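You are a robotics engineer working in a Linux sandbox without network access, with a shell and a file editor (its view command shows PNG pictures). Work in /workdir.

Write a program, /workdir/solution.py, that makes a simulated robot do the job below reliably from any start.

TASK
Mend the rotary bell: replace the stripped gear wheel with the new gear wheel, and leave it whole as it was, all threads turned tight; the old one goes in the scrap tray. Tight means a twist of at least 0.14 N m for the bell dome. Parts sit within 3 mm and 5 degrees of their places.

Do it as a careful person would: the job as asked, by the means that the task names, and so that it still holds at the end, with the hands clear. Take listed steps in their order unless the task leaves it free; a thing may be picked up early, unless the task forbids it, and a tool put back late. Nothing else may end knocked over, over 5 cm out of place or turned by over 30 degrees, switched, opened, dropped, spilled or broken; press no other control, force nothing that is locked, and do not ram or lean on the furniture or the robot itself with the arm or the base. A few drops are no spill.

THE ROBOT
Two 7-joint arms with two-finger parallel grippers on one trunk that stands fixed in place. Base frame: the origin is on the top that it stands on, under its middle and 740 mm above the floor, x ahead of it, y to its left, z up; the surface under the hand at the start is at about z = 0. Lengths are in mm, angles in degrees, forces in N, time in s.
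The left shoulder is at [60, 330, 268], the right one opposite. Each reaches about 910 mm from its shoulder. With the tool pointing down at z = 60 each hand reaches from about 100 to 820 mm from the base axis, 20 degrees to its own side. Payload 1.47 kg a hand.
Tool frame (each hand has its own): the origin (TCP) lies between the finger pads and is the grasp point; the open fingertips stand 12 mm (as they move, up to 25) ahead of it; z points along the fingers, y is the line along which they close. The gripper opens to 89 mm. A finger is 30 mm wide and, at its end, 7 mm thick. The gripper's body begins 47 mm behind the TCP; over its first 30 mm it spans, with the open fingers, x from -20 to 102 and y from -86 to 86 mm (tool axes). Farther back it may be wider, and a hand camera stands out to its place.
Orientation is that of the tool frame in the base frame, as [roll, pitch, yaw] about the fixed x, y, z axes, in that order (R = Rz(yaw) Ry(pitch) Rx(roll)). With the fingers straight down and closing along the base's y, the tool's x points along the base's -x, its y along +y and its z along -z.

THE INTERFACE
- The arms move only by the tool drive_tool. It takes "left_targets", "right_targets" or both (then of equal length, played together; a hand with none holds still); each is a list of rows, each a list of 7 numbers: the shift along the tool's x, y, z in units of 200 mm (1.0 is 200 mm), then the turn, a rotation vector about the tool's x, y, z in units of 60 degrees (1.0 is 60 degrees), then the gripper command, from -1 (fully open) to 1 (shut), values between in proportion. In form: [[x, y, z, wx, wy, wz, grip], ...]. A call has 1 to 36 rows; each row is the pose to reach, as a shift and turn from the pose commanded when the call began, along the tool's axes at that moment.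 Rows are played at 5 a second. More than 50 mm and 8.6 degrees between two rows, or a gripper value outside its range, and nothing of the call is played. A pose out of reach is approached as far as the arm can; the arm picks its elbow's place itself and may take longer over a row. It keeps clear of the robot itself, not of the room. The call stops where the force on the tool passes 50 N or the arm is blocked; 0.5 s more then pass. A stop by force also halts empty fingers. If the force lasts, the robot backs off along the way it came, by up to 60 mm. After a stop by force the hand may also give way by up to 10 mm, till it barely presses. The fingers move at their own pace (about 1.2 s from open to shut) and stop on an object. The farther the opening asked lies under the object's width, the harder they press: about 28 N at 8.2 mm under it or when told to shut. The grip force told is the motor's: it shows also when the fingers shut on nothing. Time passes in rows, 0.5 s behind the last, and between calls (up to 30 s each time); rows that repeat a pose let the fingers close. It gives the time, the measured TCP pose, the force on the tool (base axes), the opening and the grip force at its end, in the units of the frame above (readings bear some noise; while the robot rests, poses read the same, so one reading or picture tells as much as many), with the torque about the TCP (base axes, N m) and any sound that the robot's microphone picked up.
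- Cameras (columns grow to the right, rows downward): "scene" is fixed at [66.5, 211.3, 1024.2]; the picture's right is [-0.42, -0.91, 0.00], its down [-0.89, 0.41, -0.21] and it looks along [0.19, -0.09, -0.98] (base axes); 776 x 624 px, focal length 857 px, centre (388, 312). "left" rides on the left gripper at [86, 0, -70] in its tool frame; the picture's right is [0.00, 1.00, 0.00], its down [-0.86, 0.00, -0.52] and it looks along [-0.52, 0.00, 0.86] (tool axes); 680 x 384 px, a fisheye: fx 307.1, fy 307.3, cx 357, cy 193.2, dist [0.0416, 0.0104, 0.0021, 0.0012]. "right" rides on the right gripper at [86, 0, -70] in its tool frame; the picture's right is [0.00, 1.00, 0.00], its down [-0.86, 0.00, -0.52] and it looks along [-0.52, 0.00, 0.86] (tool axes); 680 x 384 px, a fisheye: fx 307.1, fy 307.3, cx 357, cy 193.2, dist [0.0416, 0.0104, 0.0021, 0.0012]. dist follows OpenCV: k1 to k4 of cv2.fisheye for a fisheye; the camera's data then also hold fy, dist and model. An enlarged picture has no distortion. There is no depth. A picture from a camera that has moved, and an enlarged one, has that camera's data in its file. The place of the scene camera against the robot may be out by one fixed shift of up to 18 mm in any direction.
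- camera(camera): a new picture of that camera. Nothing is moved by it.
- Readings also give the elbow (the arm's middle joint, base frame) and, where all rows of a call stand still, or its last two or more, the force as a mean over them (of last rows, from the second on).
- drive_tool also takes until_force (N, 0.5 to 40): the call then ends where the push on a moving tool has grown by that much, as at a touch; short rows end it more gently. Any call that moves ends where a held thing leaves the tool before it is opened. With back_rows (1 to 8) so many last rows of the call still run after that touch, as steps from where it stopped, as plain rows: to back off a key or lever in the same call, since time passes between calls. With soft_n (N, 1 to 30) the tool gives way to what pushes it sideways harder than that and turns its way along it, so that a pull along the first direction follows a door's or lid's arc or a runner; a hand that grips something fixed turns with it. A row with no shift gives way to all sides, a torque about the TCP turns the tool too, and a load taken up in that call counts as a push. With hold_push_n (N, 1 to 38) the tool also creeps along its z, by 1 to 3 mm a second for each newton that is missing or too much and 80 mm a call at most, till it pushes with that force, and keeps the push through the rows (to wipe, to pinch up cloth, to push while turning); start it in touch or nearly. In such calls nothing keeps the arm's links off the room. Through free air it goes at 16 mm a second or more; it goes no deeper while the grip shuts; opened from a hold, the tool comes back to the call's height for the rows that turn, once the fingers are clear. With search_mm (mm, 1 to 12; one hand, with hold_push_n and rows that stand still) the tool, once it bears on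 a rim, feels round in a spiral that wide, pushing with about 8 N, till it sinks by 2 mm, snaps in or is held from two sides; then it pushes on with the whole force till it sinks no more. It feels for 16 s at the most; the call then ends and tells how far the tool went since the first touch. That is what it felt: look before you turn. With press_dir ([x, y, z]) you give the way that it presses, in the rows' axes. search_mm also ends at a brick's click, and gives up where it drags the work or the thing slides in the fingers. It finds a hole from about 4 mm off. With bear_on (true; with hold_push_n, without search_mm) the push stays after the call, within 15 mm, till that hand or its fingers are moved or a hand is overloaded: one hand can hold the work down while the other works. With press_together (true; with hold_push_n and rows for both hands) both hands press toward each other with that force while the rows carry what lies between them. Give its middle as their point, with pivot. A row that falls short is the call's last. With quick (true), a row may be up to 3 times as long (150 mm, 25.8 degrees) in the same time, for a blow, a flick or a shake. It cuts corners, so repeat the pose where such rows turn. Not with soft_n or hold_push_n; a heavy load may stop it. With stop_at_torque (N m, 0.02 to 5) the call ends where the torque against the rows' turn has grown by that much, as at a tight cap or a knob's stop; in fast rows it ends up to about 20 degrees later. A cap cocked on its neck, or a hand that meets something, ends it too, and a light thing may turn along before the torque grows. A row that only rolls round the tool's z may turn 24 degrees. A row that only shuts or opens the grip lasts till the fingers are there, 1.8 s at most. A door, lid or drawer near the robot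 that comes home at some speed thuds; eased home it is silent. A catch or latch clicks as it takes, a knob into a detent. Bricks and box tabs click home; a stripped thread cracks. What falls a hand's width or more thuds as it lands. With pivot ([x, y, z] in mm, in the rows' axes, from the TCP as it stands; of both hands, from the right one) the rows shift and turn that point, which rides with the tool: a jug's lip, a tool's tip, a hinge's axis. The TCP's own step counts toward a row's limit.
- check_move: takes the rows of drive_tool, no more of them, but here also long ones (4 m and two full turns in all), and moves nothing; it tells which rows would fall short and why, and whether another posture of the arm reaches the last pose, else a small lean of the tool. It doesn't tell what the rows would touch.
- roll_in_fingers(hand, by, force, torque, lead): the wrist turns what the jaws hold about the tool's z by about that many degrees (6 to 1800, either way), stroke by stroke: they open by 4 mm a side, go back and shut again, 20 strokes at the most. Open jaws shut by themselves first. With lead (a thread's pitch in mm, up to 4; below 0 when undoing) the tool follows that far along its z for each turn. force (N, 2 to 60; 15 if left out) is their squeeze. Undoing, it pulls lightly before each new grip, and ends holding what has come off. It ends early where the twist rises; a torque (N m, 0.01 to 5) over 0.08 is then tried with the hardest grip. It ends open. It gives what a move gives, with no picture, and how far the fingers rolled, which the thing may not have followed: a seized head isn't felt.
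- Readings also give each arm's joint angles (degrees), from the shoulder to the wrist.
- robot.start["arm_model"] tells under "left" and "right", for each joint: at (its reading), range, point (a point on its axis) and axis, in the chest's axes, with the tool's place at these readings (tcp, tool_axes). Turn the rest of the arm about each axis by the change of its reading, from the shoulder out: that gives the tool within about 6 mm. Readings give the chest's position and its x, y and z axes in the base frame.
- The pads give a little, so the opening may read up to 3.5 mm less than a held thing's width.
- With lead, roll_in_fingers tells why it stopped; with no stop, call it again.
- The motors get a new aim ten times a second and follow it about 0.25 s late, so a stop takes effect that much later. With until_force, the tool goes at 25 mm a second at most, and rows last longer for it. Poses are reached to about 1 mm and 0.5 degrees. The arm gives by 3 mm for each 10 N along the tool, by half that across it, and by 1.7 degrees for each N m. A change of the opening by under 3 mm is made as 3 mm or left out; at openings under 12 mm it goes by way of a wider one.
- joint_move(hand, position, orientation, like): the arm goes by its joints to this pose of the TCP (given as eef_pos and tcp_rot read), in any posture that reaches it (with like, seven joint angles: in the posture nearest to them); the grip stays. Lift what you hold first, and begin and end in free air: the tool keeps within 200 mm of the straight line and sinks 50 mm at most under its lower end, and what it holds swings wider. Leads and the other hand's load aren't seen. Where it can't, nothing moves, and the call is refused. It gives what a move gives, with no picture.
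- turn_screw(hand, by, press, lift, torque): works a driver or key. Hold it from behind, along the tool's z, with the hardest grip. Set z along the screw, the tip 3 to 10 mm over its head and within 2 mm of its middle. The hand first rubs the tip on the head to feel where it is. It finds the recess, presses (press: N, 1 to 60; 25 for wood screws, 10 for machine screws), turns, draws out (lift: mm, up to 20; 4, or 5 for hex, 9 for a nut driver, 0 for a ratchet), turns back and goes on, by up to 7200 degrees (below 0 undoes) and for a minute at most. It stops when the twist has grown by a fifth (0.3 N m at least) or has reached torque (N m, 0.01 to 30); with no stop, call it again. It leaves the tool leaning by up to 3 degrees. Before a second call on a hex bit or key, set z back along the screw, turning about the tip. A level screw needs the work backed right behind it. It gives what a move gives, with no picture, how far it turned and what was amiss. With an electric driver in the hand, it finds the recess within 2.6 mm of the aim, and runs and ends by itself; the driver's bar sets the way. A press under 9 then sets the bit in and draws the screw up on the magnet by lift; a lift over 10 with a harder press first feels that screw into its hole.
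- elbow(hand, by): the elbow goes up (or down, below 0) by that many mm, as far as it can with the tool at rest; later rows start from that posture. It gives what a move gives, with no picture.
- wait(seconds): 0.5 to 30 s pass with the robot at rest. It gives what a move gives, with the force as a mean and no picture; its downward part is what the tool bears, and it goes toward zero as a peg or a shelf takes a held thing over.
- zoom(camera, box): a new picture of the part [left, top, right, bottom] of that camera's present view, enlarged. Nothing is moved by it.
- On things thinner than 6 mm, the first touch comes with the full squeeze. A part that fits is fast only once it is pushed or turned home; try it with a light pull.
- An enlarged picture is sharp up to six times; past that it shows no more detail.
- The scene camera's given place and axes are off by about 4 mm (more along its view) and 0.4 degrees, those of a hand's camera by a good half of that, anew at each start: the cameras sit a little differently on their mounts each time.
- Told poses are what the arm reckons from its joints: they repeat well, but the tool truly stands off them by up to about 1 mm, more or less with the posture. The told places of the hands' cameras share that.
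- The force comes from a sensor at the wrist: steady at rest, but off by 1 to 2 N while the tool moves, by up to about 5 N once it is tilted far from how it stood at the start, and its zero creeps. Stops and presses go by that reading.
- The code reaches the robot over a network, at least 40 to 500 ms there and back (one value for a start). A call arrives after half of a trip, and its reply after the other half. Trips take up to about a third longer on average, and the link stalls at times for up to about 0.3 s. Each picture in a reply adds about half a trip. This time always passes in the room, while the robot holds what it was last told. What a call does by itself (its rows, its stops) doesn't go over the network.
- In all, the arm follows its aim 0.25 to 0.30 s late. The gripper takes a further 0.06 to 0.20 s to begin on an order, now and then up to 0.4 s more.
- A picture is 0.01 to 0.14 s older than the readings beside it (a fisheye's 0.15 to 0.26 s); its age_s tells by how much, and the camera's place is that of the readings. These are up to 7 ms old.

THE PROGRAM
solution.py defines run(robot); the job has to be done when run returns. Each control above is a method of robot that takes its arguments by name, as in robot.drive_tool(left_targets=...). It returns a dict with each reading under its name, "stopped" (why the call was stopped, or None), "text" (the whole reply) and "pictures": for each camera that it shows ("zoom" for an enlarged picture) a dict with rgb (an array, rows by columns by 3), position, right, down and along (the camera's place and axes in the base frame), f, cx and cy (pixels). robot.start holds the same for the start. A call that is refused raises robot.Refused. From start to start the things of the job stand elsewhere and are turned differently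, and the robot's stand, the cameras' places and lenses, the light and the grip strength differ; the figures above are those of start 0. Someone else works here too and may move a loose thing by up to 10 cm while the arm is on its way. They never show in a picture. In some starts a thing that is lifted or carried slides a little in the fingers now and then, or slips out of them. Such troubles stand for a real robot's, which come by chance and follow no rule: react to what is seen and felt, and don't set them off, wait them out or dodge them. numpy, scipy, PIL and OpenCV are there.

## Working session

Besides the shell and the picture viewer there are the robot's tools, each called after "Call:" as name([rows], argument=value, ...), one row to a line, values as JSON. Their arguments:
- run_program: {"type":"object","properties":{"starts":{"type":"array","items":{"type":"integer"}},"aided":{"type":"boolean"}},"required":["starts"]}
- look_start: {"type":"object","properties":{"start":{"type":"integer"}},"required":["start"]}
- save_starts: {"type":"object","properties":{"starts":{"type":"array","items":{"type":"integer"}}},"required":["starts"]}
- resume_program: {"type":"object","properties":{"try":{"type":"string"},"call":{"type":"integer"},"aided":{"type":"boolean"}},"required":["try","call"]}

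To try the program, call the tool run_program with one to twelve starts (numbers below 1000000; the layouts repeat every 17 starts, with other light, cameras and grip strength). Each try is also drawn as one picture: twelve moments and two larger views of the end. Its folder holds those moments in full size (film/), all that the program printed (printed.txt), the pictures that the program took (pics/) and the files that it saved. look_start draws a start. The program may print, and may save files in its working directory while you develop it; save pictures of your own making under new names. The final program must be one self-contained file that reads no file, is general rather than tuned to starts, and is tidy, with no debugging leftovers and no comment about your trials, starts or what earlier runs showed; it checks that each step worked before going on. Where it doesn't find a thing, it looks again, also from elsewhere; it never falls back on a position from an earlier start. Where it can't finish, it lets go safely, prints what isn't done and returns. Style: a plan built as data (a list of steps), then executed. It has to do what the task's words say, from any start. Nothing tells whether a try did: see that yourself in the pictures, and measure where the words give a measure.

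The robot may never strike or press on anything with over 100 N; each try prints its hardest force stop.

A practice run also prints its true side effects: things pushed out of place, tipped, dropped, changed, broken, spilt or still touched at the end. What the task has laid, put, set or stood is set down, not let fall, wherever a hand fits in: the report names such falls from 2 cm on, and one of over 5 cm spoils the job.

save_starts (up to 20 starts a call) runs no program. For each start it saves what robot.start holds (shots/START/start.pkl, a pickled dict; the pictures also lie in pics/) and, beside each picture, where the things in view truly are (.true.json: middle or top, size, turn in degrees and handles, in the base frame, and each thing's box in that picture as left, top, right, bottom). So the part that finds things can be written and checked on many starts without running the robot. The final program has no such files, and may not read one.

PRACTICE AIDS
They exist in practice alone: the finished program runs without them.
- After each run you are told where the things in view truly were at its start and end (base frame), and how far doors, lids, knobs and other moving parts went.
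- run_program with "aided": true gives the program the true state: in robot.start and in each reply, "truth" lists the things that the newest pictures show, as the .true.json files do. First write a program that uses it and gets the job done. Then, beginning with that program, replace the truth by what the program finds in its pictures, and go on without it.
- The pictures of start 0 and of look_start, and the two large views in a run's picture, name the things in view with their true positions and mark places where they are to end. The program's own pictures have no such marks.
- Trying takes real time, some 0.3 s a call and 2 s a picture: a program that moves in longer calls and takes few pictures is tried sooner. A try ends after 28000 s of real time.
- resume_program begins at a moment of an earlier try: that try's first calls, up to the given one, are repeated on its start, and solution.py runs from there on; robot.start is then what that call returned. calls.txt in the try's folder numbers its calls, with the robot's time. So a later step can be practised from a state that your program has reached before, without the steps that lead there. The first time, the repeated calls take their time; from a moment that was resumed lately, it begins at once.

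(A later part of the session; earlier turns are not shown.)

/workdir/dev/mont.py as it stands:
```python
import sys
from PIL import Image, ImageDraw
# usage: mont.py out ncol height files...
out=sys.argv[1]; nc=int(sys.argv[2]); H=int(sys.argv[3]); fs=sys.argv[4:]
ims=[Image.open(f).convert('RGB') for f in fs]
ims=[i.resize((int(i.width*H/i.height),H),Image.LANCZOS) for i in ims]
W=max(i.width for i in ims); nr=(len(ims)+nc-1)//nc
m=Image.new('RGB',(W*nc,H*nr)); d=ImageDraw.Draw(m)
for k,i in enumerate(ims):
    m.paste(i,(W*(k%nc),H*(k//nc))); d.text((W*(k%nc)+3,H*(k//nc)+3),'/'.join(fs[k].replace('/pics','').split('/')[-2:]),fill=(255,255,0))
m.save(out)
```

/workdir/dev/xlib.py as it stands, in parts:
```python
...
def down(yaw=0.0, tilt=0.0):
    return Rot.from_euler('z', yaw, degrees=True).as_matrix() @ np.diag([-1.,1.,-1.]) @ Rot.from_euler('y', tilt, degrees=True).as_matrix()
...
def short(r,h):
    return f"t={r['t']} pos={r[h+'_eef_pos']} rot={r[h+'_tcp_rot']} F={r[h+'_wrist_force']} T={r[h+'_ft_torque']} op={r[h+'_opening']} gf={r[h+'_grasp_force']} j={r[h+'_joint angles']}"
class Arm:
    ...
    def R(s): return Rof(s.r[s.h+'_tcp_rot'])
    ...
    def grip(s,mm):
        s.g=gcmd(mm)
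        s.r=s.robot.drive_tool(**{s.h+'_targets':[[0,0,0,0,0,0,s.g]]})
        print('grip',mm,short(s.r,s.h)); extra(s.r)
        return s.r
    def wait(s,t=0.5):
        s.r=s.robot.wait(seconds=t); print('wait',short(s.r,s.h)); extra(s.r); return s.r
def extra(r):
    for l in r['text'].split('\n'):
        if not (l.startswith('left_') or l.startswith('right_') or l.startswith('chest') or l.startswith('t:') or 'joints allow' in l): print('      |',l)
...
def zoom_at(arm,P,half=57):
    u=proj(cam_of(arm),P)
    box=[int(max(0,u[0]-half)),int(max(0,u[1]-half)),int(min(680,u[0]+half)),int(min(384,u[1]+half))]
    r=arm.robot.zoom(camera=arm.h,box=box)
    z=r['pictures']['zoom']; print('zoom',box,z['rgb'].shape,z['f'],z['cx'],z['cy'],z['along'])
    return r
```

```bash
cd /workdir; cat > dev/util.py <<'EOF'
import json, numpy as np, cv2
from PIL import Image
def load(p):
    p=p.replace('.png','').replace('.json','')
    c=json.load(open(p+'.json'))
    for k in ['position','right','down','along','dist']:
        if k in c: c[k]=np.array(c[k],float)
    c['rgb']=np.array(Image.open(p+'.png').convert('RGB'))
    return c
def proj(c,P):
    d=np.array(P,float)-c['position']
    x,y,z=d@c['right'],d@c['down'],d@c['along']
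    if c.get('model')=='fisheye':
        r=np.hypot(x,y); th=np.arctan2(r,z); k=c['dist']
        td=th*(1+k[0]*th**2+k[1]*th**4+k[2]*th**6+k[3]*th**8)
        return np.stack([c['cx']+c['f']*td*x/r,c['cy']+c['fy']*td*y/r],-1)
    return np.stack([c['cx']+c['f']*x/z,c['cy']+c['f']*y/z],-1)
def ray(c,u,v):
    d=c['along']+c['right']*(u-c['cx'])/c['f']+c['down']*(v-c['cy'])/c['f']
    return d/np.linalg.norm(d)
def onz(c,u,v,z):
    d=ray(c,u,v); return c['position']+d*(z-c['position'][2])/d[2]
def tri(obs):
    A=np.zeros((3,3)); b=np.zeros(3)
    for c,u,v in obs:
        d=ray(c,u,v); M=np.eye(3)-np.outer(d,d); A+=M; b+=M@c['position']
    P=np.linalg.solve(A,b)
    return P,[np.round(proj(c,P)-[u,v],1) for c,u,v in obs]
EOF
cat > /tmp/t.py <<'EOF'
import sys; sys.path.insert(0,'dev')
from util import *
from scipy.optimize import least_squares
P='runs/006_start1/pics/'
C=[load(P+f'{n:03d}_zoom') for n in (82,90,98,105)]
off=[(0,0),(680,0),(0,680),(680,680)]
pts={'tip':[(345,442),(1026,442),(348,1118),(1022,1117)],
 'wA':[(143,350),(1026,503),(551,1025),(1021,848)],
 'wB':[(548,350),(1025,175),(145,1026),(1022,1179)],
 'piv':[(448,163),(912,174),None,(1129,1014)],
 'collar':[(345,396),(1027,396),(349,1072),(1022,1071)],
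 }
names=list(pts)
def res(x):
    out=[]
    for i,n in enumerate(names):
        for c,o,p in zip(C,off,pts[n]):
            if p is None: continue
            cc=dict(c); cc['position']=c['position']+x[0]*c['right']+x[1]*np.cross(c['right'],[0,0,1])
            out+=list(proj(cc,x[2+3*i:5+3*i])-(np.array(p)-o))
    return out
s=least_squares(res,[0,0]+[318,170,75]*len(names))
print(s.x[:2]); print(dict(zip(names,np.round(s.x[2:].reshape(-1,3),2).tolist()))); print(np.round(s.fun,1))
EOF
python3 /tmp/t.py
```

```text
[-0.06329146  5.05368837]
{'tip': [317.97, 169.38, 92.92], 'wA': [318.06, 153.51, 81.21], 'wB': [317.93, 185.19, 81.14], 'piv': [308.65, 177.7, 67.76], 'collar': [318.0, 169.34, 87.32]}
[-0.6  0.6  0.1  0.8 -1.6 -0.9  1.4 -0.5 -0.1  0.4  0.8  2.  -2.2 -1.6
  2.2 -0.7 -1.   0.4  0.3  0.2 -0.7 -1.2  1.8  0.6 -0.3  0.8  1.  -0.6
  1.8 -0.2 -0.7  1.1 -0.7  1.  -2.2 -1.2  1.2 -0.9]
```

```bash
cd /workdir; cat >> /tmp/t.py <<'EOF'
def res2(x): return list(res(x))+[100*(x[-1]-79)]
s=least_squares(res2,[0,0]+[318,170,75]*len(names))
print(s.x[:2]); print(dict(zip(names,np.round(s.x[2:].reshape(-1,3),2).tolist()))); print(np.round(s.fun,1))
EOF
python3 /tmp/t.py
cat >> dev/xlib.py <<'EOF'
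class Arm2(Arm):
    """tracks the commanded pose"""
    def __init__(s,robot,h):
        Arm.__init__(s,robot,h); s.sync()
    def sync(s): s.cp=s.p; s.cR=s.R
    def go(s,p=None,R=None,step=40,astep=8,hold=0,verbose=True,**kw):
        p=s.cp if p is None else np.array(p,float); R=s.cR if R is None else R
        d=s.cR.T@(p-s.cp); w=Rot.from_matrix(s.cR.T@R).as_rotvec(degrees=True)
        n=max(1,int(math.ceil(max(np.linalg.norm(d)/step,np.linalg.norm(w)/astep))))
        rows=[[*(d*k/n/200),*(w*k/n/60),s.g] for k in range(1,n+1)]
        rows=[[float(x) for x in r] for r in rows+[rows[-1]]*hold]
        s.r=s.robot.drive_tool(**{s.h+'_targets':rows},**kw)
        if verbose: print('go',np.round(p,1),short(s.r,s.h)); extra(s.r)
        if 'out of reach' in s.r['text'] or 'hold_push_n' in kw: s.sync()
        elif s.r['stopped']:
            v=p-s.cp; f=np.clip((s.p-s.cp)@v/max(v@v,1e-9),0,1)
            s.cp=s.cp+f*v; s.cR=s.cR@Rot.from_rotvec(w*f,degrees=True).as_matrix()
        else: s.cp=p; s.cR=R
        return s.r
def tip(op): return float(np.interp(op,[0,12,20,30,40,58,70,89],[24.6,25.3,25.6,25.1,24.4,21.7,18.8,12.3]))
def tool_pt(arm,v): return arm.p+arm.R@np.array(v,float)
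def show(robot,names=('retaining collar','bell striker','stripped gear wheel','new gear wheel','bell dome')):
    r=robot.camera(camera='scene')
    print('   TRUTH',[(t['name'],t['centre'],t['yaw'],t['tilt']) for t in r['truth'] if t['name'] in names])
EOF
cat > dev/e6.py <<'EOF'
def run(robot):
    L=Arm2(robot,'left')
    B=np.array([318,169.4,0.]); Y=down(90)
    L.go(B+[0,0,190],down(0))
    zoom_at(L,B+[0,0,72],57)
    L.go(B+[0,0,160],Y); zoom_at(L,B+[0,0,72],57)
    L.go([290,300,200],Y)
    for op in [89,70,50,30,20,12,6]:
        L.grip(op); robot.camera(camera='left'); zoom_at(L,tool_pt(L,[10,0,15]),57 if op<31 else 140)
    L.grip(26)
    L.go(B+[0,0,130],Y)
    L.go(B+[0,0,72.3+25.5],step=5,until_force=4); zoom_at(L,B+[0,0,75],57)
    L.grip(4); L.wait(); zoom_at(L,B+[0,0,75],57)
    L.go(B+[0,0,125],step=3); zoom_at(L,tool_pt(L,[0,0,22]),57); show(robot)
    L.go([388,331,125]); L.go([388,331,60]); zoom_at(L,tool_pt(L,[0,0,25]),57)
    L.go([388,331,40],step=2,until_force=4); L.wait(); zoom_at(L,tool_pt(L,[0,0,22]),57)
    L.grip(26); L.go([388,331,65]); zoom_at(L,[388,331,24],57); show(robot)
    L.go([388,331,130]); L.grip(28)
    L.go(B+[0,0,130]); zoom_at(L,B+[0,0,70],57)
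    L.go(B+[0,0,66.7+25.5],step=5,until_force=4); zoom_at(L,B+[0,0,70],57)
    L.grip(6); L.wait(); zoom_at(L,B+[0,0,70],57)
    L.go(B+[0,0,135],step=3); zoom_at(L,tool_pt(L,[0,0,24]),57); show(robot)
    robot.zoom(camera='scene',box=[400,330,540,460])
    L.go([388,381,135]); L.go([388,381,72]); zoom_at(L,tool_pt(L,[0,0,28]),57)
    L.go([388,381,50],step=2,until_force=4); L.wait(); zoom_at(L,tool_pt(L,[0,0,24]),57)
    L.grip(30); L.go([388,381,80]); zoom_at(L,[388,381,34],57); show(robot)
    L.go([388,381,130]); L.grip(32)
    G=B+[0,-14,0]
    L.go(G+[0,0,125]); zoom_at(L,G+[0,5,64],57)
    L.go(G+[0,0,60.5+25.5],step=5,until_force=4); zoom_at(L,G+[0,0,64],57)
    L.grip(10); L.wait(); zoom_at(L,G+[0,0,64],57)
    L.go(G+[0,0,135],step=3); zoom_at(L,tool_pt(L,[0,0,22]),57); show(robot)
    robot.zoom(camera='scene',box=[400,330,540,460])
EOF
cat dev/xlib.py dev/e6.py > solution.py; tail -3 runs/006_start1/calls.txt
```

```text
[-0.06329146  5.05368837]
{'tip': [317.97, 169.38, 92.92], 'wA': [318.06, 153.51, 81.21], 'wB': [317.93, 185.19, 81.14], 'piv': [308.65, 177.7, 67.76], 'collar': [318.0, 169.34, 87.32]}
[-0.6  0.6  0.1  0.8 -1.6 -0.9  1.4 -0.5 -0.1  0.4  0.8  2.  -2.2 -1.6
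  2.2 -0.7 -1.   0.4  0.3  0.2 -0.7 -1.2  1.8  0.6 -0.3  0.8  1.  -0.6
  1.8 -0.2 -0.7  1.1 -0.7  1.  -2.2 -1.2  1.2 -0.9]
[-0.05660493 -1.11854078]
{'tip': [317.99, 169.33, 85.03], 'wA': [318.08, 152.25, 72.42], 'wB': [317.95, 186.36, 72.35], 'piv': [307.94, 178.29, 57.95], 'collar': [318.02, 169.29, 79.0]}
[-0.5  1.3 -0.2  0.3 -1.5 -0.7  1.5 -0.9  0.   1.1  0.5  1.6 -2.1 -1.4
  2.3 -1.1 -1.   1.  -0.  -0.2 -0.6 -1.   1.9  0.3 -0.3  1.4  0.6 -0.9
  2.  -0.5 -0.6  1.8 -1.   0.5 -2.1 -1.   1.3 -1.4  0. ]
118 266.1 s drive_tool
119 266.3 s zoom
120 267.8 s drive_tool
```

Call:
resume_program(try="006_start1", call=120, aided=true)

```text
start 1: the program ran to its end; ended at 358 s after 82 calls; force stops 0; side effects: bell old is still touched; picture: runs/008_start1/film.png
truly, at the start (base frame, mm): new gear wheel middle [408.0, 33.0, 6.0], turned -35.0 degrees; bell dome middle [318.0, 170.0, 74.0], turned -90.0 degrees; bell scrap top [207.0, 149.0, 4.0], turned 43.0 degrees; thumb lever middle [296.0, 186.0, 56.0], turned to -0.0 degrees (shut 0.0, open 24.0); blue plug middle [387.0, -138.0, 6.0], turned 90.0 degrees; scrap tray middle [207.0, 149.0, 13.0], turned 43.0 degrees; blue lead middle [288.0, -170.0, 3.0]; bell parts board middle [388.0, 340.0, 10.0], turned -90.0 degrees; blue plug middle [387.0, -202.0, 6.0], turned 90.0 degrees; bell leaflet middle [605.0, 295.0, 133.0], turned -90.0 degrees; black plug middle [387.0, -248.0, 6.0], turned 90.0 degrees
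truly, at the end (base frame, mm): new gear wheel middle [408.0, 33.0, 6.0], turned -35.0 degrees; bell striker middle [429.0, 365.0, 9.0], turned -97.0 degrees; retaining collar middle [388.0, 330.0, 14.0], turned -105.0 degrees; bell dome middle [257.0, 328.0, 14.0], turned 53.0 degrees; stripped gear wheel middle [318.0, 155.0, 109.0], turned -90.0 degrees; bell scrap top [207.0, 149.0, 4.0], turned 43.0 degrees; thumb lever middle [296.0, 186.0, 56.0], turned to -0.0 degrees (shut 0.0, open 24.0); scrap tray middle [207.0, 149.0, 13.0], turned 43.0 degrees; bell parts board middle [388.0, 340.0, 10.0], turned -90.0 degrees; bell leaflet middle [605.0, 295.0, 133.0], turned -90.0 degrees; blue plug middle [387.0, -138.0, 6.0], turned 90.0 degrees; black lead middle [288.0, -280.0, 3.0]; black plug middle [387.0, -312.0, 6.0], turned 90.0 degrees; white plug middle [387.0, -357.0, 6.0], turned 90.0 degrees; black plug middle [387.0, -248.0, 6.0], turned 90.0 degrees; blue lead middle [288.0, -170.0, 3.0]
truly, parts that move: thumb lever turns from 0 (shut) to 24 (open) degrees: -0 at the start, -0 to -0 on the way, -0 at the end
1] F=[-0.1, 0.4, -0.2] T=[-0.07, -0.02, 0.01] op=30.0 gf=0.1 j=[8.2, -6.0, -17.6, 156.7, -4.1, 28.9, -95.9]
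go [388. 381.  80.] t=339.1 pos=[388.9, 381.8, 79.2] rot=[-179.8, 0.2, -90.1] F=[0.0, 0.3, -0.3] T=[-0.05, -0.01, 0.0] op=30.0 gf=0.1 j=[7.5, -10.7, -17.2, 156.1, -5.9, 34.0, -94.6]
zoom [302, 164, 416, 278] (680, 680, 3) 1771.9 327.6 172.4 [ 0.0039  0.5203 -0.8539]
   TRUTH [('new gear wheel', [408.0, 33.0, 6.0], -35.0, 0), ('bell striker', [429.0, 365.0, 9.0], -97.0, 180), ('retaining collar', [388.0, 330.0, 14.0], -105.0, 0), ('bell dome', [257.0, 328.0, 14.0], 53.0, 0), ('stripped gear wheel', [318.0, 156.0, 61.0], -90.0, 0)]
go [388. 381. 130.] t=340.9 pos=[388.8, 381.3, 130.0] rot=[-179.7, 0.2, -90.1] F=[-0.2, 0.2, -0.1] T=[-0.03, -0.02, 0.0] op=30.0 gf=0.1 j=[6.8, -19.0, -15.9, 153.0, -7.5, 45.2, -93.1]
grip 32 t=342.4 pos=[388.9, 381.2, 130.2] rot=[-179.8, 0.2, -90.1] F=[-0.1, 0.3, -0.2] T=[-0.05, -0.02, 0.0] op=33.1 gf=0.0 j=[6.9, -18.9, -15.9, 152.9, -7.5, 45.3, -93.1]
go [318.  155.4 125. ] t=345.2 pos=[318.6, 155.8, 124.0] rot=[-179.8, 0.2, -90.1] F=[-0.1, 0.1, -0.3] T=[-0.03, -0.01, 0.0] op=32.9 gf=0.1 j=[25.3, -22.1, 9.1, 157.2, 4.5, 44.7, -59.6]
zoom [301, 155, 415, 269] (680, 680, 3) 1780.2 333.9 226.1 [ 0.0039  0.5195 -0.8544]
go [318.  155.4  86. ] t=348.7 pos=[318.6, 156.3, 85.0] rot=[-179.8, 0.2, -90.1] F=[0.1, 0.2, -0.1] T=[-0.04, 0.01, 0.0] op=33.1 gf=0.0 j=[25.1, -15.7, 9.6, 159.7, 4.0, 35.8, -59.0]
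zoom [301, 199, 415, 313] (680, 680, 3) 1727.6 333.7 -32.6 [ 0.0037  0.5198 -0.8543]
grip 10 t=350.6 pos=[318.7, 156.3, 85.1] rot=[-179.8, 0.2, -90.1] F=[-0.1, 0.2, -0.1] T=[-0.04, -0.01, 0.0] op=19.7 gf=24.1 j=[25.1, -15.7, 9.6, 159.7, 4.0, 35.8, -59.1]
wait t=351.8 pos=[318.7, 156.3, 85.1] rot=[-179.8, 0.2, -90.1] F=[-0.1, 0.1, -0.1] T=[-0.03, -0.01, 0.0] op=19.7 gf=24.4 j=[25.1, -15.7, 9.6, 159.7, 4.0, 35.8, -59.1]
zoom [301, 199, 415, 313] (680, 680, 3) 1727.6 333.7 -32.6 [ 0.0036  0.5198 -0.8543]
go [318.  155.4 135. ] t=356.3 pos=[318.6, 155.6, 134.1] rot=[-179.8, 0.2, -90.1] F=[-0.2, 0.2, -0.2] T=[-0.02, -0.04, 0.0] op=19.7 gf=23.8 j=[25.6, -23.6, 8.8, 156.3, 4.5, 47.0, -59.5]
zoom [299, 199, 413, 313] (680, 680, 3) 1727.6 346.0 -32.6 [ 0.0042  0.5195 -0.8544]
   TRUTH [('new gear wheel', [408.0, 33.0, 6.0], -35.0, 0), ('bell striker', [429.0, 365.0, 9.0], -97.0, 180), ('retaining collar', [388.0, 330.0, 14.0], -105.0, 0), ('bell dome', [257.0, 328.0, 14.0], 53.0, 0), ('stripped gear wheel', [318.0, 155.0, 109.0], -90.0, 0)]
```

```bash
cd /workdir; grep -v '^zoom' runs/008_start1/printed.txt | sed 's/ j=.*//' | cut -c1-260 | tail -n +11 | head -40; P=runs/008_start1/pics; Z=($(ls $P/*zoom.png)); echo ${#Z[@]};  python3 dev/mont.py /tmp/a.png 5 400 ${Z[@]:9}
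```

```text
grip 26 t=290.0 pos=[289.9, 300.4, 199.7] rot=[-179.9, 0.0, -90.1] F=[0.0, 0.2, -0.3] T=[-0.02, -0.01, 0.0] op=25.7 gf=0.0
go [318.  169.4 130. ] t=291.7 pos=[318.4, 169.5, 129.1] rot=[-180.0, 0.1, -90.1] F=[-0.1, 0.4, -0.5] T=[-0.06, -0.02, 0.0] op=25.7 gf=0.0
go [318.  169.4  97.8] t=293.9 pos=[318.3, 169.6, 97.2] rot=[-180.0, 0.0, -90.1] F=[-0.2, 0.2, -0.3] T=[-0.04, -0.03, 0.01] op=25.7 gf=0.1
grip 4 t=295.8 pos=[318.3, 169.6, 97.3] rot=[-179.9, 0.0, -90.1] F=[0.0, 0.4, 0.1] T=[-0.02, -0.04, 0.0] op=12.0 gf=22.0
wait t=297.0 pos=[318.3, 169.6, 97.3] rot=[-179.9, 0.0, -90.1] F=[0.1, 0.4, 0.2] T=[-0.03, -0.05, -0.01] op=12.0 gf=21.6
go [318.  169.4 125. ] t=300.1 pos=[318.7, 169.8, 124.6] rot=[-179.9, -0.1, -90.1] F=[0.0, 0.1, -0.2] T=[-0.03, 0.0, -0.01] op=12.0 gf=22.0
      | heard: pop
   TRUTH [('new gear wheel', [408.0, 33.0, 6.0], -35.0, 0), ('bell striker', [318.0, 170.0, 64.0], -90.0, 0), ('retaining collar', [318.0, 170.0, 103.0], -90.0, 0), ('bell dome', [257.0, 328.0, 14.0], 53.0, 0), ('stripped gear wheel', [318.0, 156.0, 61.0], -90
go [388. 331. 125.] t=302.7 pos=[389.1, 331.6, 125.3] rot=[-179.9, 0.0, -90.1] F=[-0.1, 0.4, -0.1] T=[-0.06, -0.03, 0.0] op=12.0 gf=21.9
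go [388. 331.  60.] t=303.8 pos=[388.6, 331.5, 60.3] rot=[-180.0, 0.0, -90.1] F=[-0.5, 0.2, -0.4] T=[-0.04, -0.07, 0.01] op=12.0 gf=21.7
go [388. 331.  40.] t=306.9 pos=[389.4, 331.5, 40.5] rot=[-179.9, 0.0, -90.1] F=[-0.1, 0.2, 0.3] T=[-0.06, -0.03, 0.0] op=12.0 gf=21.5
wait t=308.1 pos=[389.3, 331.6, 40.5] rot=[-179.9, 0.0, -90.1] F=[-0.2, 0.2, 0.1] T=[-0.06, -0.01, 0.01] op=12.0 gf=21.9
grip 26 t=309.8 pos=[389.3, 331.6, 40.4] rot=[-179.9, 0.0, -90.1] F=[-0.1, 0.3, 0.0] T=[-0.05, -0.03, 0.0] op=25.9 gf=0.0
go [388. 331.  65.] t=310.9 pos=[389.6, 331.5, 65.8] rot=[-179.9, 0.0, -90.1] F=[-0.1, 0.2, 0.1] T=[-0.03, -0.02, -0.01] op=25.9 gf=0.1
   TRUTH [('new gear wheel', [408.0, 33.0, 6.0], -35.0, 0), ('bell striker', [318.0, 170.0, 64.0], -90.0, 0), ('retaining collar', [388.0, 330.0, 14.0], -105.0, 0), ('bell dome', [257.0, 328.0, 14.0], 53.0, 0), ('stripped gear wheel', [318.0, 156.0, 61.0], -90
go [388. 331. 130.] t=312.7 pos=[388.5, 331.3, 130.4] rot=[-179.8, 0.0, -90.1] F=[-0.1, 0.1, 0.2] T=[-0.01, -0.02, 0.0] op=25.9 gf=0.0
grip 28 t=314.3 pos=[388.6, 331.1, 130.3] rot=[-179.9, 0.0, -90.1] F=[-0.1, 0.3, -0.1] T=[-0.05, -0.02, 0.0] op=29.3 gf=0.0
go [318.  169.4 130. ] t=316.2 pos=[318.0, 169.8, 129.7] rot=[-179.8, 0.1, -90.1] F=[-0.2, 0.3, -0.4] T=[-0.03, -0.04, 0.0] op=29.3 gf=0.0
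go [318.  169.4  92.2] t=318.9 pos=[318.9, 170.1, 91.4] rot=[-179.8, 0.2, -90.1] F=[-0.2, 0.2, -0.1] T=[-0.03, -0.04, 0.0] op=29.3 gf=0.0
grip 6 t=320.8 pos=[318.8, 170.1, 91.5] rot=[-179.8, 0.2, -90.1] F=[-0.5, 0.1, 0.0] T=[-0.04, -0.03, 0.0] op=16.1 gf=23.8
wait t=322.1 pos=[318.8, 170.1, 91.5] rot=[-179.8, 0.2, -90.1] F=[-0.5, 0.2, 0.0] T=[-0.03, -0.03, 0.01] op=16.1 gf=23.7
go [318.  169.4 135. ] t=326.1 pos=[318.2, 169.7, 134.4] rot=[-179.8, 0.2, -90.1] F=[-0.2, 0.3, -0.3] T=[-0.04, -0.04, -0.01] op=16.1 gf=24.1
   TRUTH [('new gear wheel', [408.0, 33.0, 6.0], -35.0, 0), ('bell striker', [318.0, 170.0, 107.0], -90.0, 0), ('retaining collar', [388.0, 330.0, 14.0], -105.0, 0), ('bell dome', [257.0, 328.0, 14.0], 53.0, 0), ('stripped gear wheel', [318.0, 156.0, 61.0], -9
go [388. 381. 135.] t=330.1 pos=[389.6, 380.4, 134.9] rot=[-179.8, 0.2, -90.1] F=[-0.1, 0.1, -0.3] T=[-0.02, -0.02, 0.0] op=16.1 gf=23.9
go [388. 381.  72.] t=331.4 pos=[389.4, 380.6, 72.5] rot=[-179.8, 0.2, -90.1] F=[-0.5, 0.7, -0.3] T=[-0.09, -0.07, 0.01] op=16.1 gf=24.4
go [388. 381.  50.] t=334.4 pos=[390.1, 380.5, 56.4] rot=[-179.8, 0.2, -90.1] F=[-0.3, 0.0, 0.5] T=[-0.03, -0.01, 0.0] op=16.1 gf=24.1
      | stopped in row 10 (left hand): the force on the tool changed by as much as was asked; the commanded pose now lies on the row's line, as far along as the tool got
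wait t=335.6 pos=[390.2, 380.5, 56.4] rot=[-179.8, 0.2, -90.1] F=[-0.2, 0.1, 0.1] T=[-0.03, -0.02, 0.0] op=16.1 gf=24.0
grip 30 t=338.1 pos=[389.7, 381.4, 56.6] rot=[-179.8, 0.2, -90.1] F=[-0.1, 0.4, -0.2] T=[-0.07, -0.02, 0.01] op=30.0 gf=0.1
go [388. 381.  80.] t=339.1 pos=[388.9, 381.8, 79.2] rot=[-179.8, 0.2, -90.1] F=[0.0, 0.3, -0.3] T=[-0.05, -0.01, 0.0] op=30.0 gf=0.1
   TRUTH [('new gear wheel', [408.0, 33.0, 6.0], -35.0, 0), ('bell striker', [429.0, 365.0, 9.0], -97.0, 180), ('retaining collar', [388.0, 330.0, 14.0], -105.0, 0), ('bell dome', [257.0, 328.0, 14.0], 53.0, 0), ('stripped gear wheel', [318.0, 156.0, 61.0], -9
go [388. 381. 130.] t=340.9 pos=[388.8, 381.3, 130.0] rot=[-179.7, 0.2, -90.1] F=[-0.2, 0.2, -0.1] T=[-0.03, -0.02, 0.0] op=30.0 gf=0.1
grip 32 t=342.4 pos=[388.9, 381.2, 130.2] rot=[-179.8, 0.2, -90.1] F=[-0.1, 0.3, -0.2] T=[-0.05, -0.02, 0.0] op=33.1 gf=0.0
go [318.  155.4 125. ] t=345.2 pos=[318.6, 155.8, 124.0] rot=[-179.8, 0.2, -90.1] F=[-0.1, 0.1, -0.3] T=[-0.03, -0.01, 0.0] op=32.9 gf=0.1
go [318.  155.4  86. ] t=348.7 pos=[318.6, 156.3, 85.0] rot=[-179.8, 0.2, -90.1] F=[0.1, 0.2, -0.1] T=[-0.04, 0.01, 0.0] op=33.1 gf=0.0
grip 10 t=350.6 pos=[318.7, 156.3, 85.1] rot=[-179.8, 0.2, -90.1] F=[-0.1, 0.2, -0.1] T=[-0.04, -0.01, 0.0] op=19.7 gf=24.1
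wait t=351.8 pos=[318.7, 156.3, 85.1] rot=[-179.8, 0.2, -90.1] F=[-0.1, 0.1, -0.1] T=[-0.03, -0.01, 0.0] op=19.7 gf=24.4
go [318.  155.4 135. ] t=356.3 pos=[318.6, 155.6, 134.1] rot=[-179.8, 0.2, -90.1] F=[-0.2, 0.2, -0.2] T=[-0.02, -0.04, 0.0] op=19.7 gf=23.8
   TRUTH [('new gear wheel', [408.0, 33.0, 6.0], -35.0, 0), ('bell striker', [429.0, 365.0, 9.0], -97.0, 180), ('retaining collar', [388.0, 330.0, 14.0], -105.0, 0), ('bell dome', [257.0, 328.0, 14.0], 53.0, 0), ('stripped gear wheel', [318.0, 155.0, 109.0], -
28
```

View /tmp/a.png

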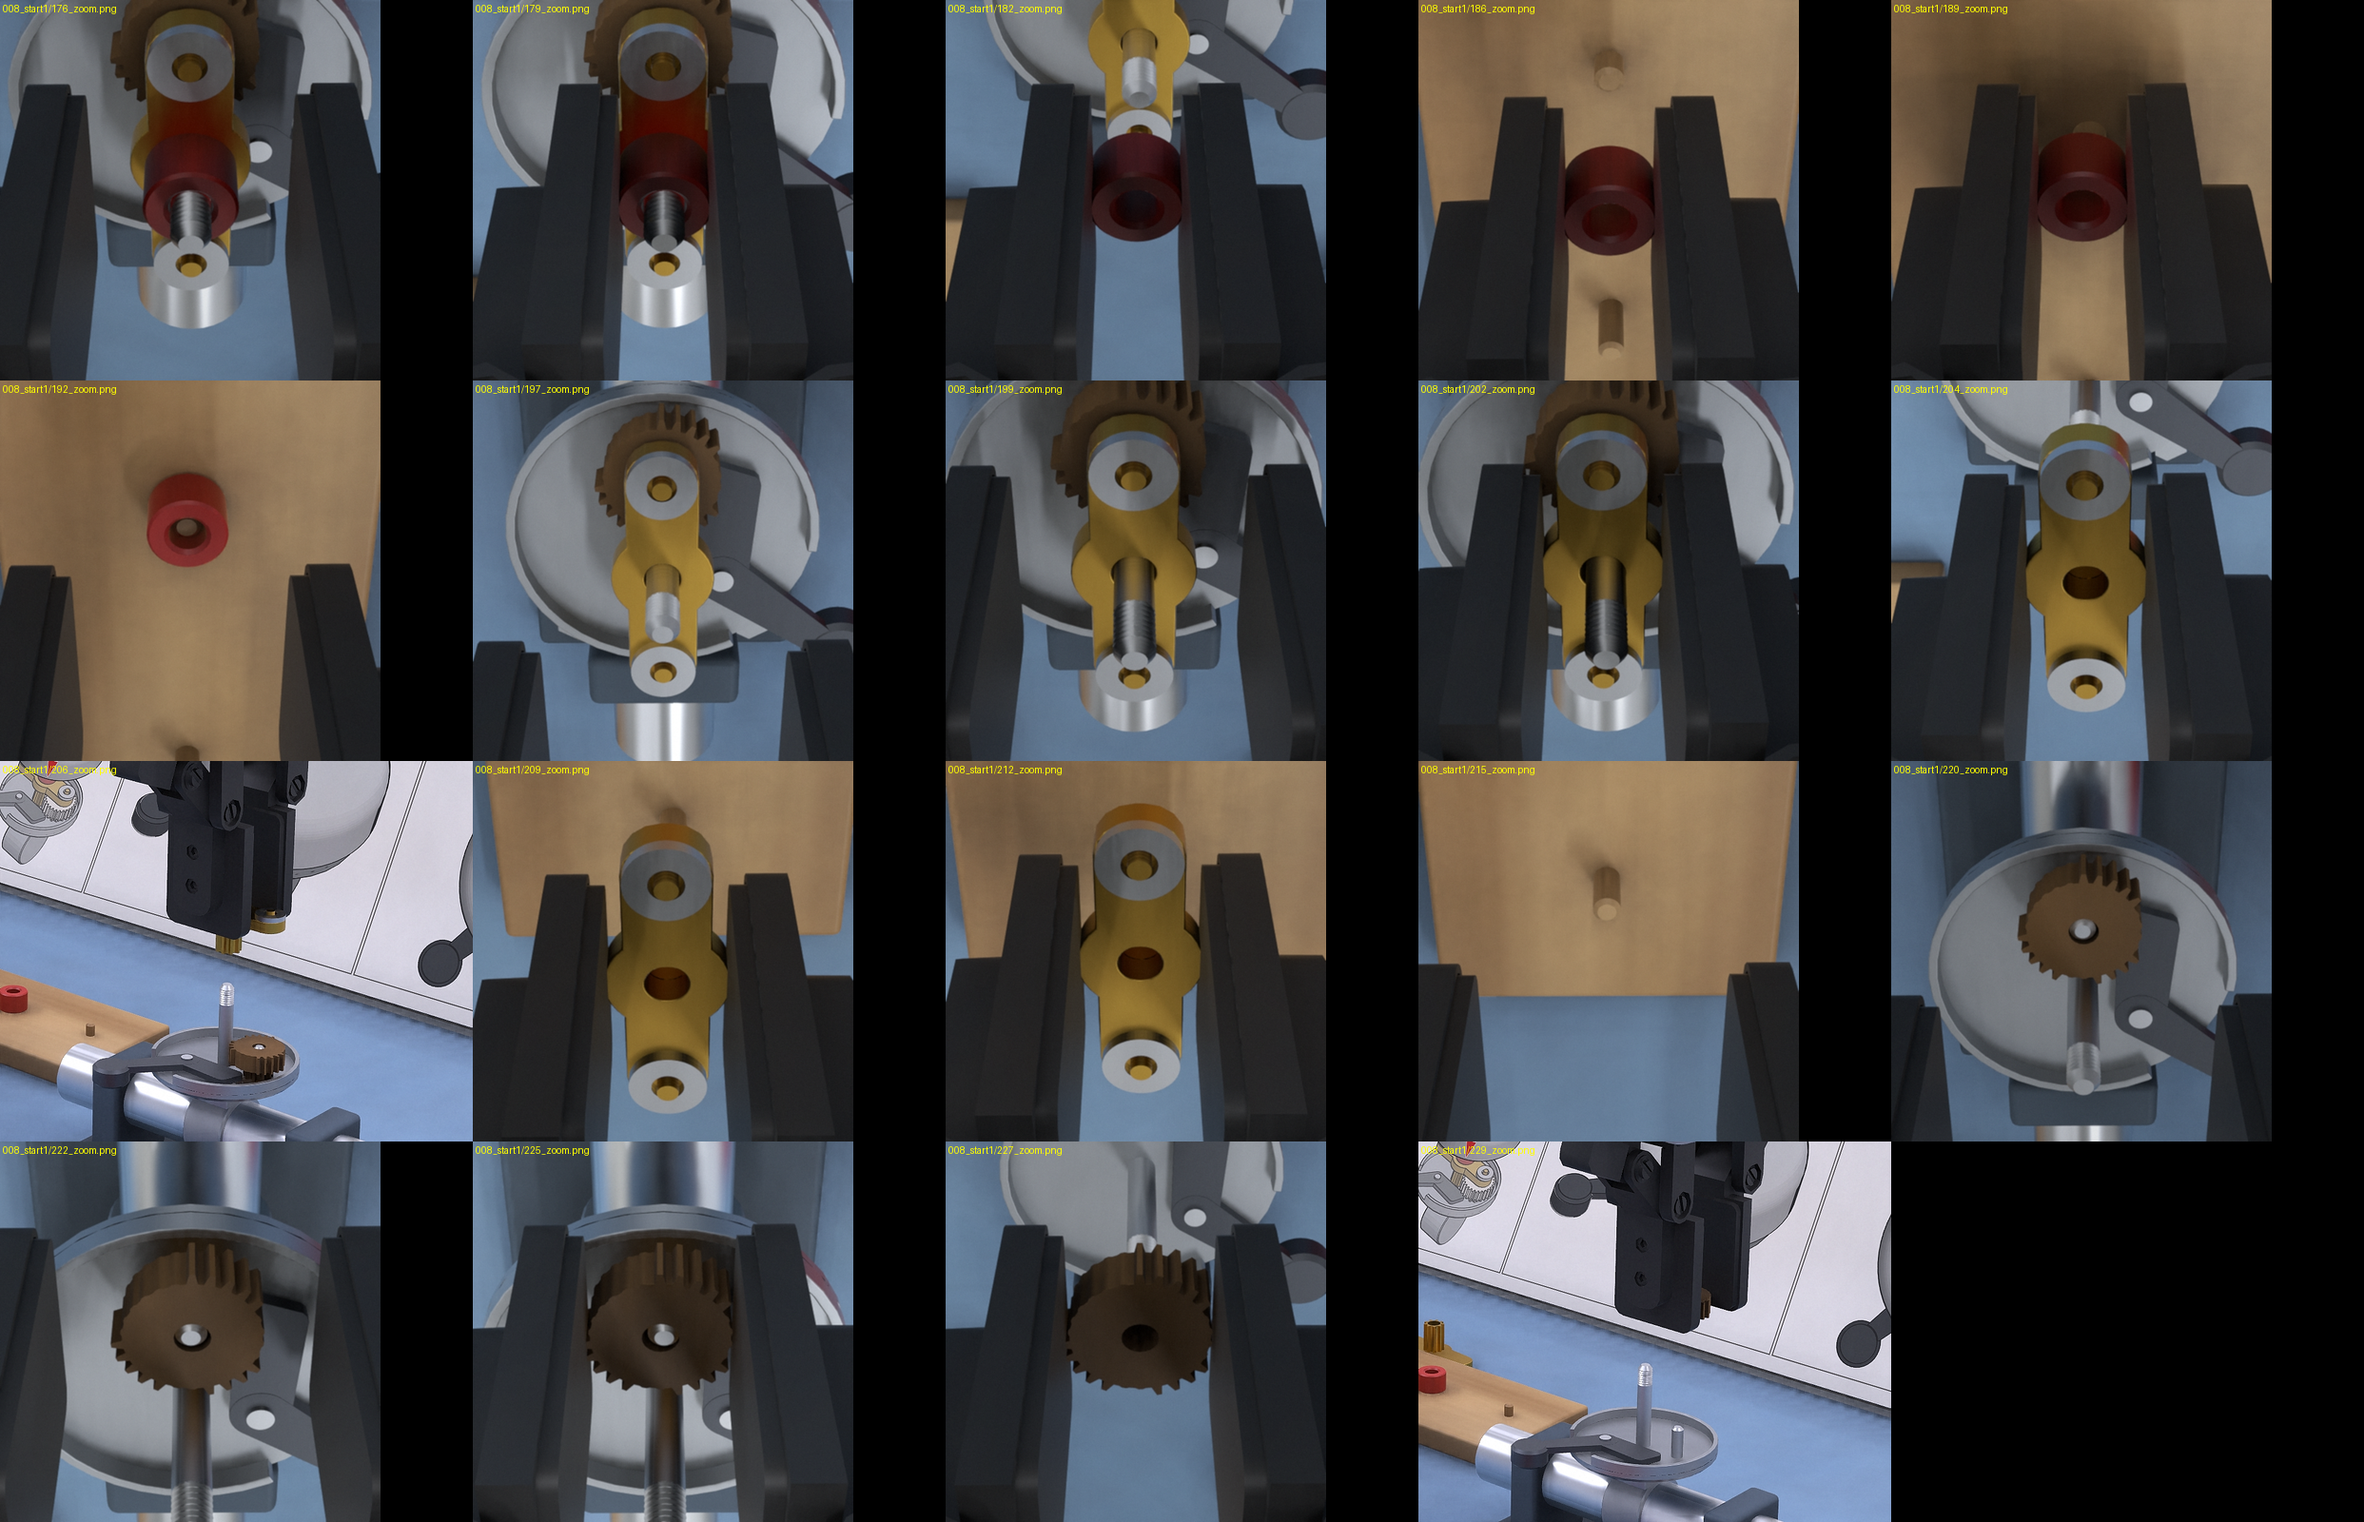

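```bash
cd /workdir; P=runs/008_start1/pics; Z=($(ls $P/*zoom.png)); python3 dev/mont.py /tmp/a.png 3 680 ${Z[@]:0:3} ${Z[4]} ${Z[5]} ${Z[7]}; grep -n 'grip\|zoom' runs/008_start1/printed.txt | head -20 | cut -c1-200; ls $P | head -40
```

```text
2:zoom [299, 100, 413, 214] (680, 680, 3) 1763.7 345.7 557.3 [ 0.5178 -0.0012 -0.8555]
4:zoom [300, 123, 414, 237] (680, 680, 3) 1786.4 339.9 420.0 [ 0.0011  0.5173 -0.8558]
6:grip 89 t=276.2 pos=[290.0, 300.3, 200.1] rot=[-179.9, 0.0, -90.1] F=[0.0, 0.2, -0.3] T=[-0.03, -0.01, 0.0] op=88.8 gf=0.1 j=[12.2, -50.5, -4.3, 161.0, -3.5, 69.3, -79.4]
7:zoom [217, 110, 497, 384] (680, 680, 3) 616.7 339.9 199.3 [ 0.0019  0.5169 -0.856 ]
8:grip 70 t=278.2 pos=[289.9, 300.4, 200.0] rot=[-179.9, 0.0, -90.1] F=[0.0, 0.1, -0.3] T=[-0.02, -0.02, 0.0] op=69.6 gf=0.0 j=[12.2, -50.5, -4.3, 161.1, -3.5, 69.3, -79.4]
9:zoom [217, 110, 497, 384] (680, 680, 3) 616.7 339.9 199.3 [ 0.002  0.517 -0.856]
10:grip 50 t=280.3 pos=[289.9, 300.4, 199.9] rot=[-179.9, 0.0, -90.1] F=[-0.1, 0.2, -0.3] T=[-0.03, -0.02, 0.0] op=49.7 gf=0.0 j=[12.2, -50.5, -4.3, 161.1, -3.5, 69.3, -79.4]
11:zoom [217, 110, 497, 384] (680, 680, 3) 616.7 339.9 199.3 [ 0.0019  0.517  -0.856 ]
12:grip 30 t=282.3 pos=[289.9, 300.4, 199.9] rot=[-179.9, 0.0, -90.1] F=[-0.1, 0.2, -0.4] T=[-0.03, -0.02, 0.0] op=29.5 gf=0.1 j=[12.2, -50.5, -4.3, 161.1, -3.5, 69.3, -79.4]
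13:zoom [300, 193, 414, 307] (680, 680, 3) 1741.4 339.9 1.0 [ 0.0019  0.517  -0.856 ]
14:grip 20 t=284.1 pos=[289.9, 300.4, 199.8] rot=[-179.9, 0.0, -90.1] F=[-0.1, 0.2, -0.3] T=[-0.03, -0.02, 0.0] op=19.7 gf=0.0 j=[12.2, -50.5, -4.3, 161.1, -3.5, 69.3, -79.4]
15:zoom [300, 193, 414, 307] (680, 680, 3) 1741.4 339.9 1.0 [ 0.0018  0.517  -0.856 ]
16:grip 12 t=286.2 pos=[289.9, 300.4, 199.8] rot=[-179.9, 0.0, -90.1] F=[-0.1, 0.1, -0.2] T=[-0.03, -0.02, 0.0] op=11.5 gf=0.1 j=[12.2, -50.5, -4.3, 161.1, -3.5, 69.3, -79.4]
17:zoom [300, 193, 414, 307] (680, 680, 3) 1741.4 339.9 1.0 [ 0.0019  0.5171 -0.8559]
18:grip 6 t=288.0 pos=[289.9, 300.4, 199.8] rot=[-179.9, 0.0, -90.1] F=[-0.1, 0.2, -0.3] T=[-0.03, -0.02, 0.0] op=5.5 gf=0.0 j=[12.2, -50.5, -4.3, 161.1, -3.5, 69.3, -79.4]
19:zoom [300, 193, 414, 307] (680, 680, 3) 1741.4 339.9 1.0 [ 0.0018  0.5171 -0.8559]
20:grip 26 t=290.0 pos=[289.9, 300.4, 199.7] rot=[-179.9, 0.0, -90.1] F=[0.0, 0.2, -0.3] T=[-0.02, -0.01, 0.0] op=25.7 gf=0.0 j=[12.2, -50.5, -4.3, 161.1, -3.5, 69.3, -79.4]
23:zoom [300, 199, 414, 313] (680, 680, 3) 1727.6 339.9 -32.6 [ 0.0015  0.5166 -0.8562]
24:grip 4 t=295.8 pos=[318.3, 169.6, 97.3] rot=[-179.9, 0.0, -90.1] F=[0.0, 0.4, 0.1] T=[-0.02, -0.04, 0.0] op=12.0 gf=22.0 j=[22.4, -19.7, 10.2, 160.4, 5.4, 39.0, -62.3]
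26:zoom [300, 199, 414, 313] (680, 680, 3) 1727.6 339.9 -32.6 [ 0.002   0.5168 -0.856 ]
147_zoom.json
147_zoom.png
149_zoom.json
149_zoom.png
152_left.json
152_left.png
153_zoom.json
153_zoom.png
155_left.json
155_left.png
156_zoom.json
156_zoom.png
158_left.json
158_left.png
159_zoom.json
159_zoom.png
162_left.json
162_left.png
163_zoom.json
163_zoom.png
165_left.json
165_left.png
166_zoom.json
166_zoom.png
168_left.json
168_left.png
169_zoom.json
169_zoom.png
171_left.json
171_left.png
172_zoom.json
172_zoom.png
176_zoom.json
176_zoom.png
179_zoom.json
179_zoom.png
182_zoom.json
182_zoom.png
183_scene.json
183_scene.png
```

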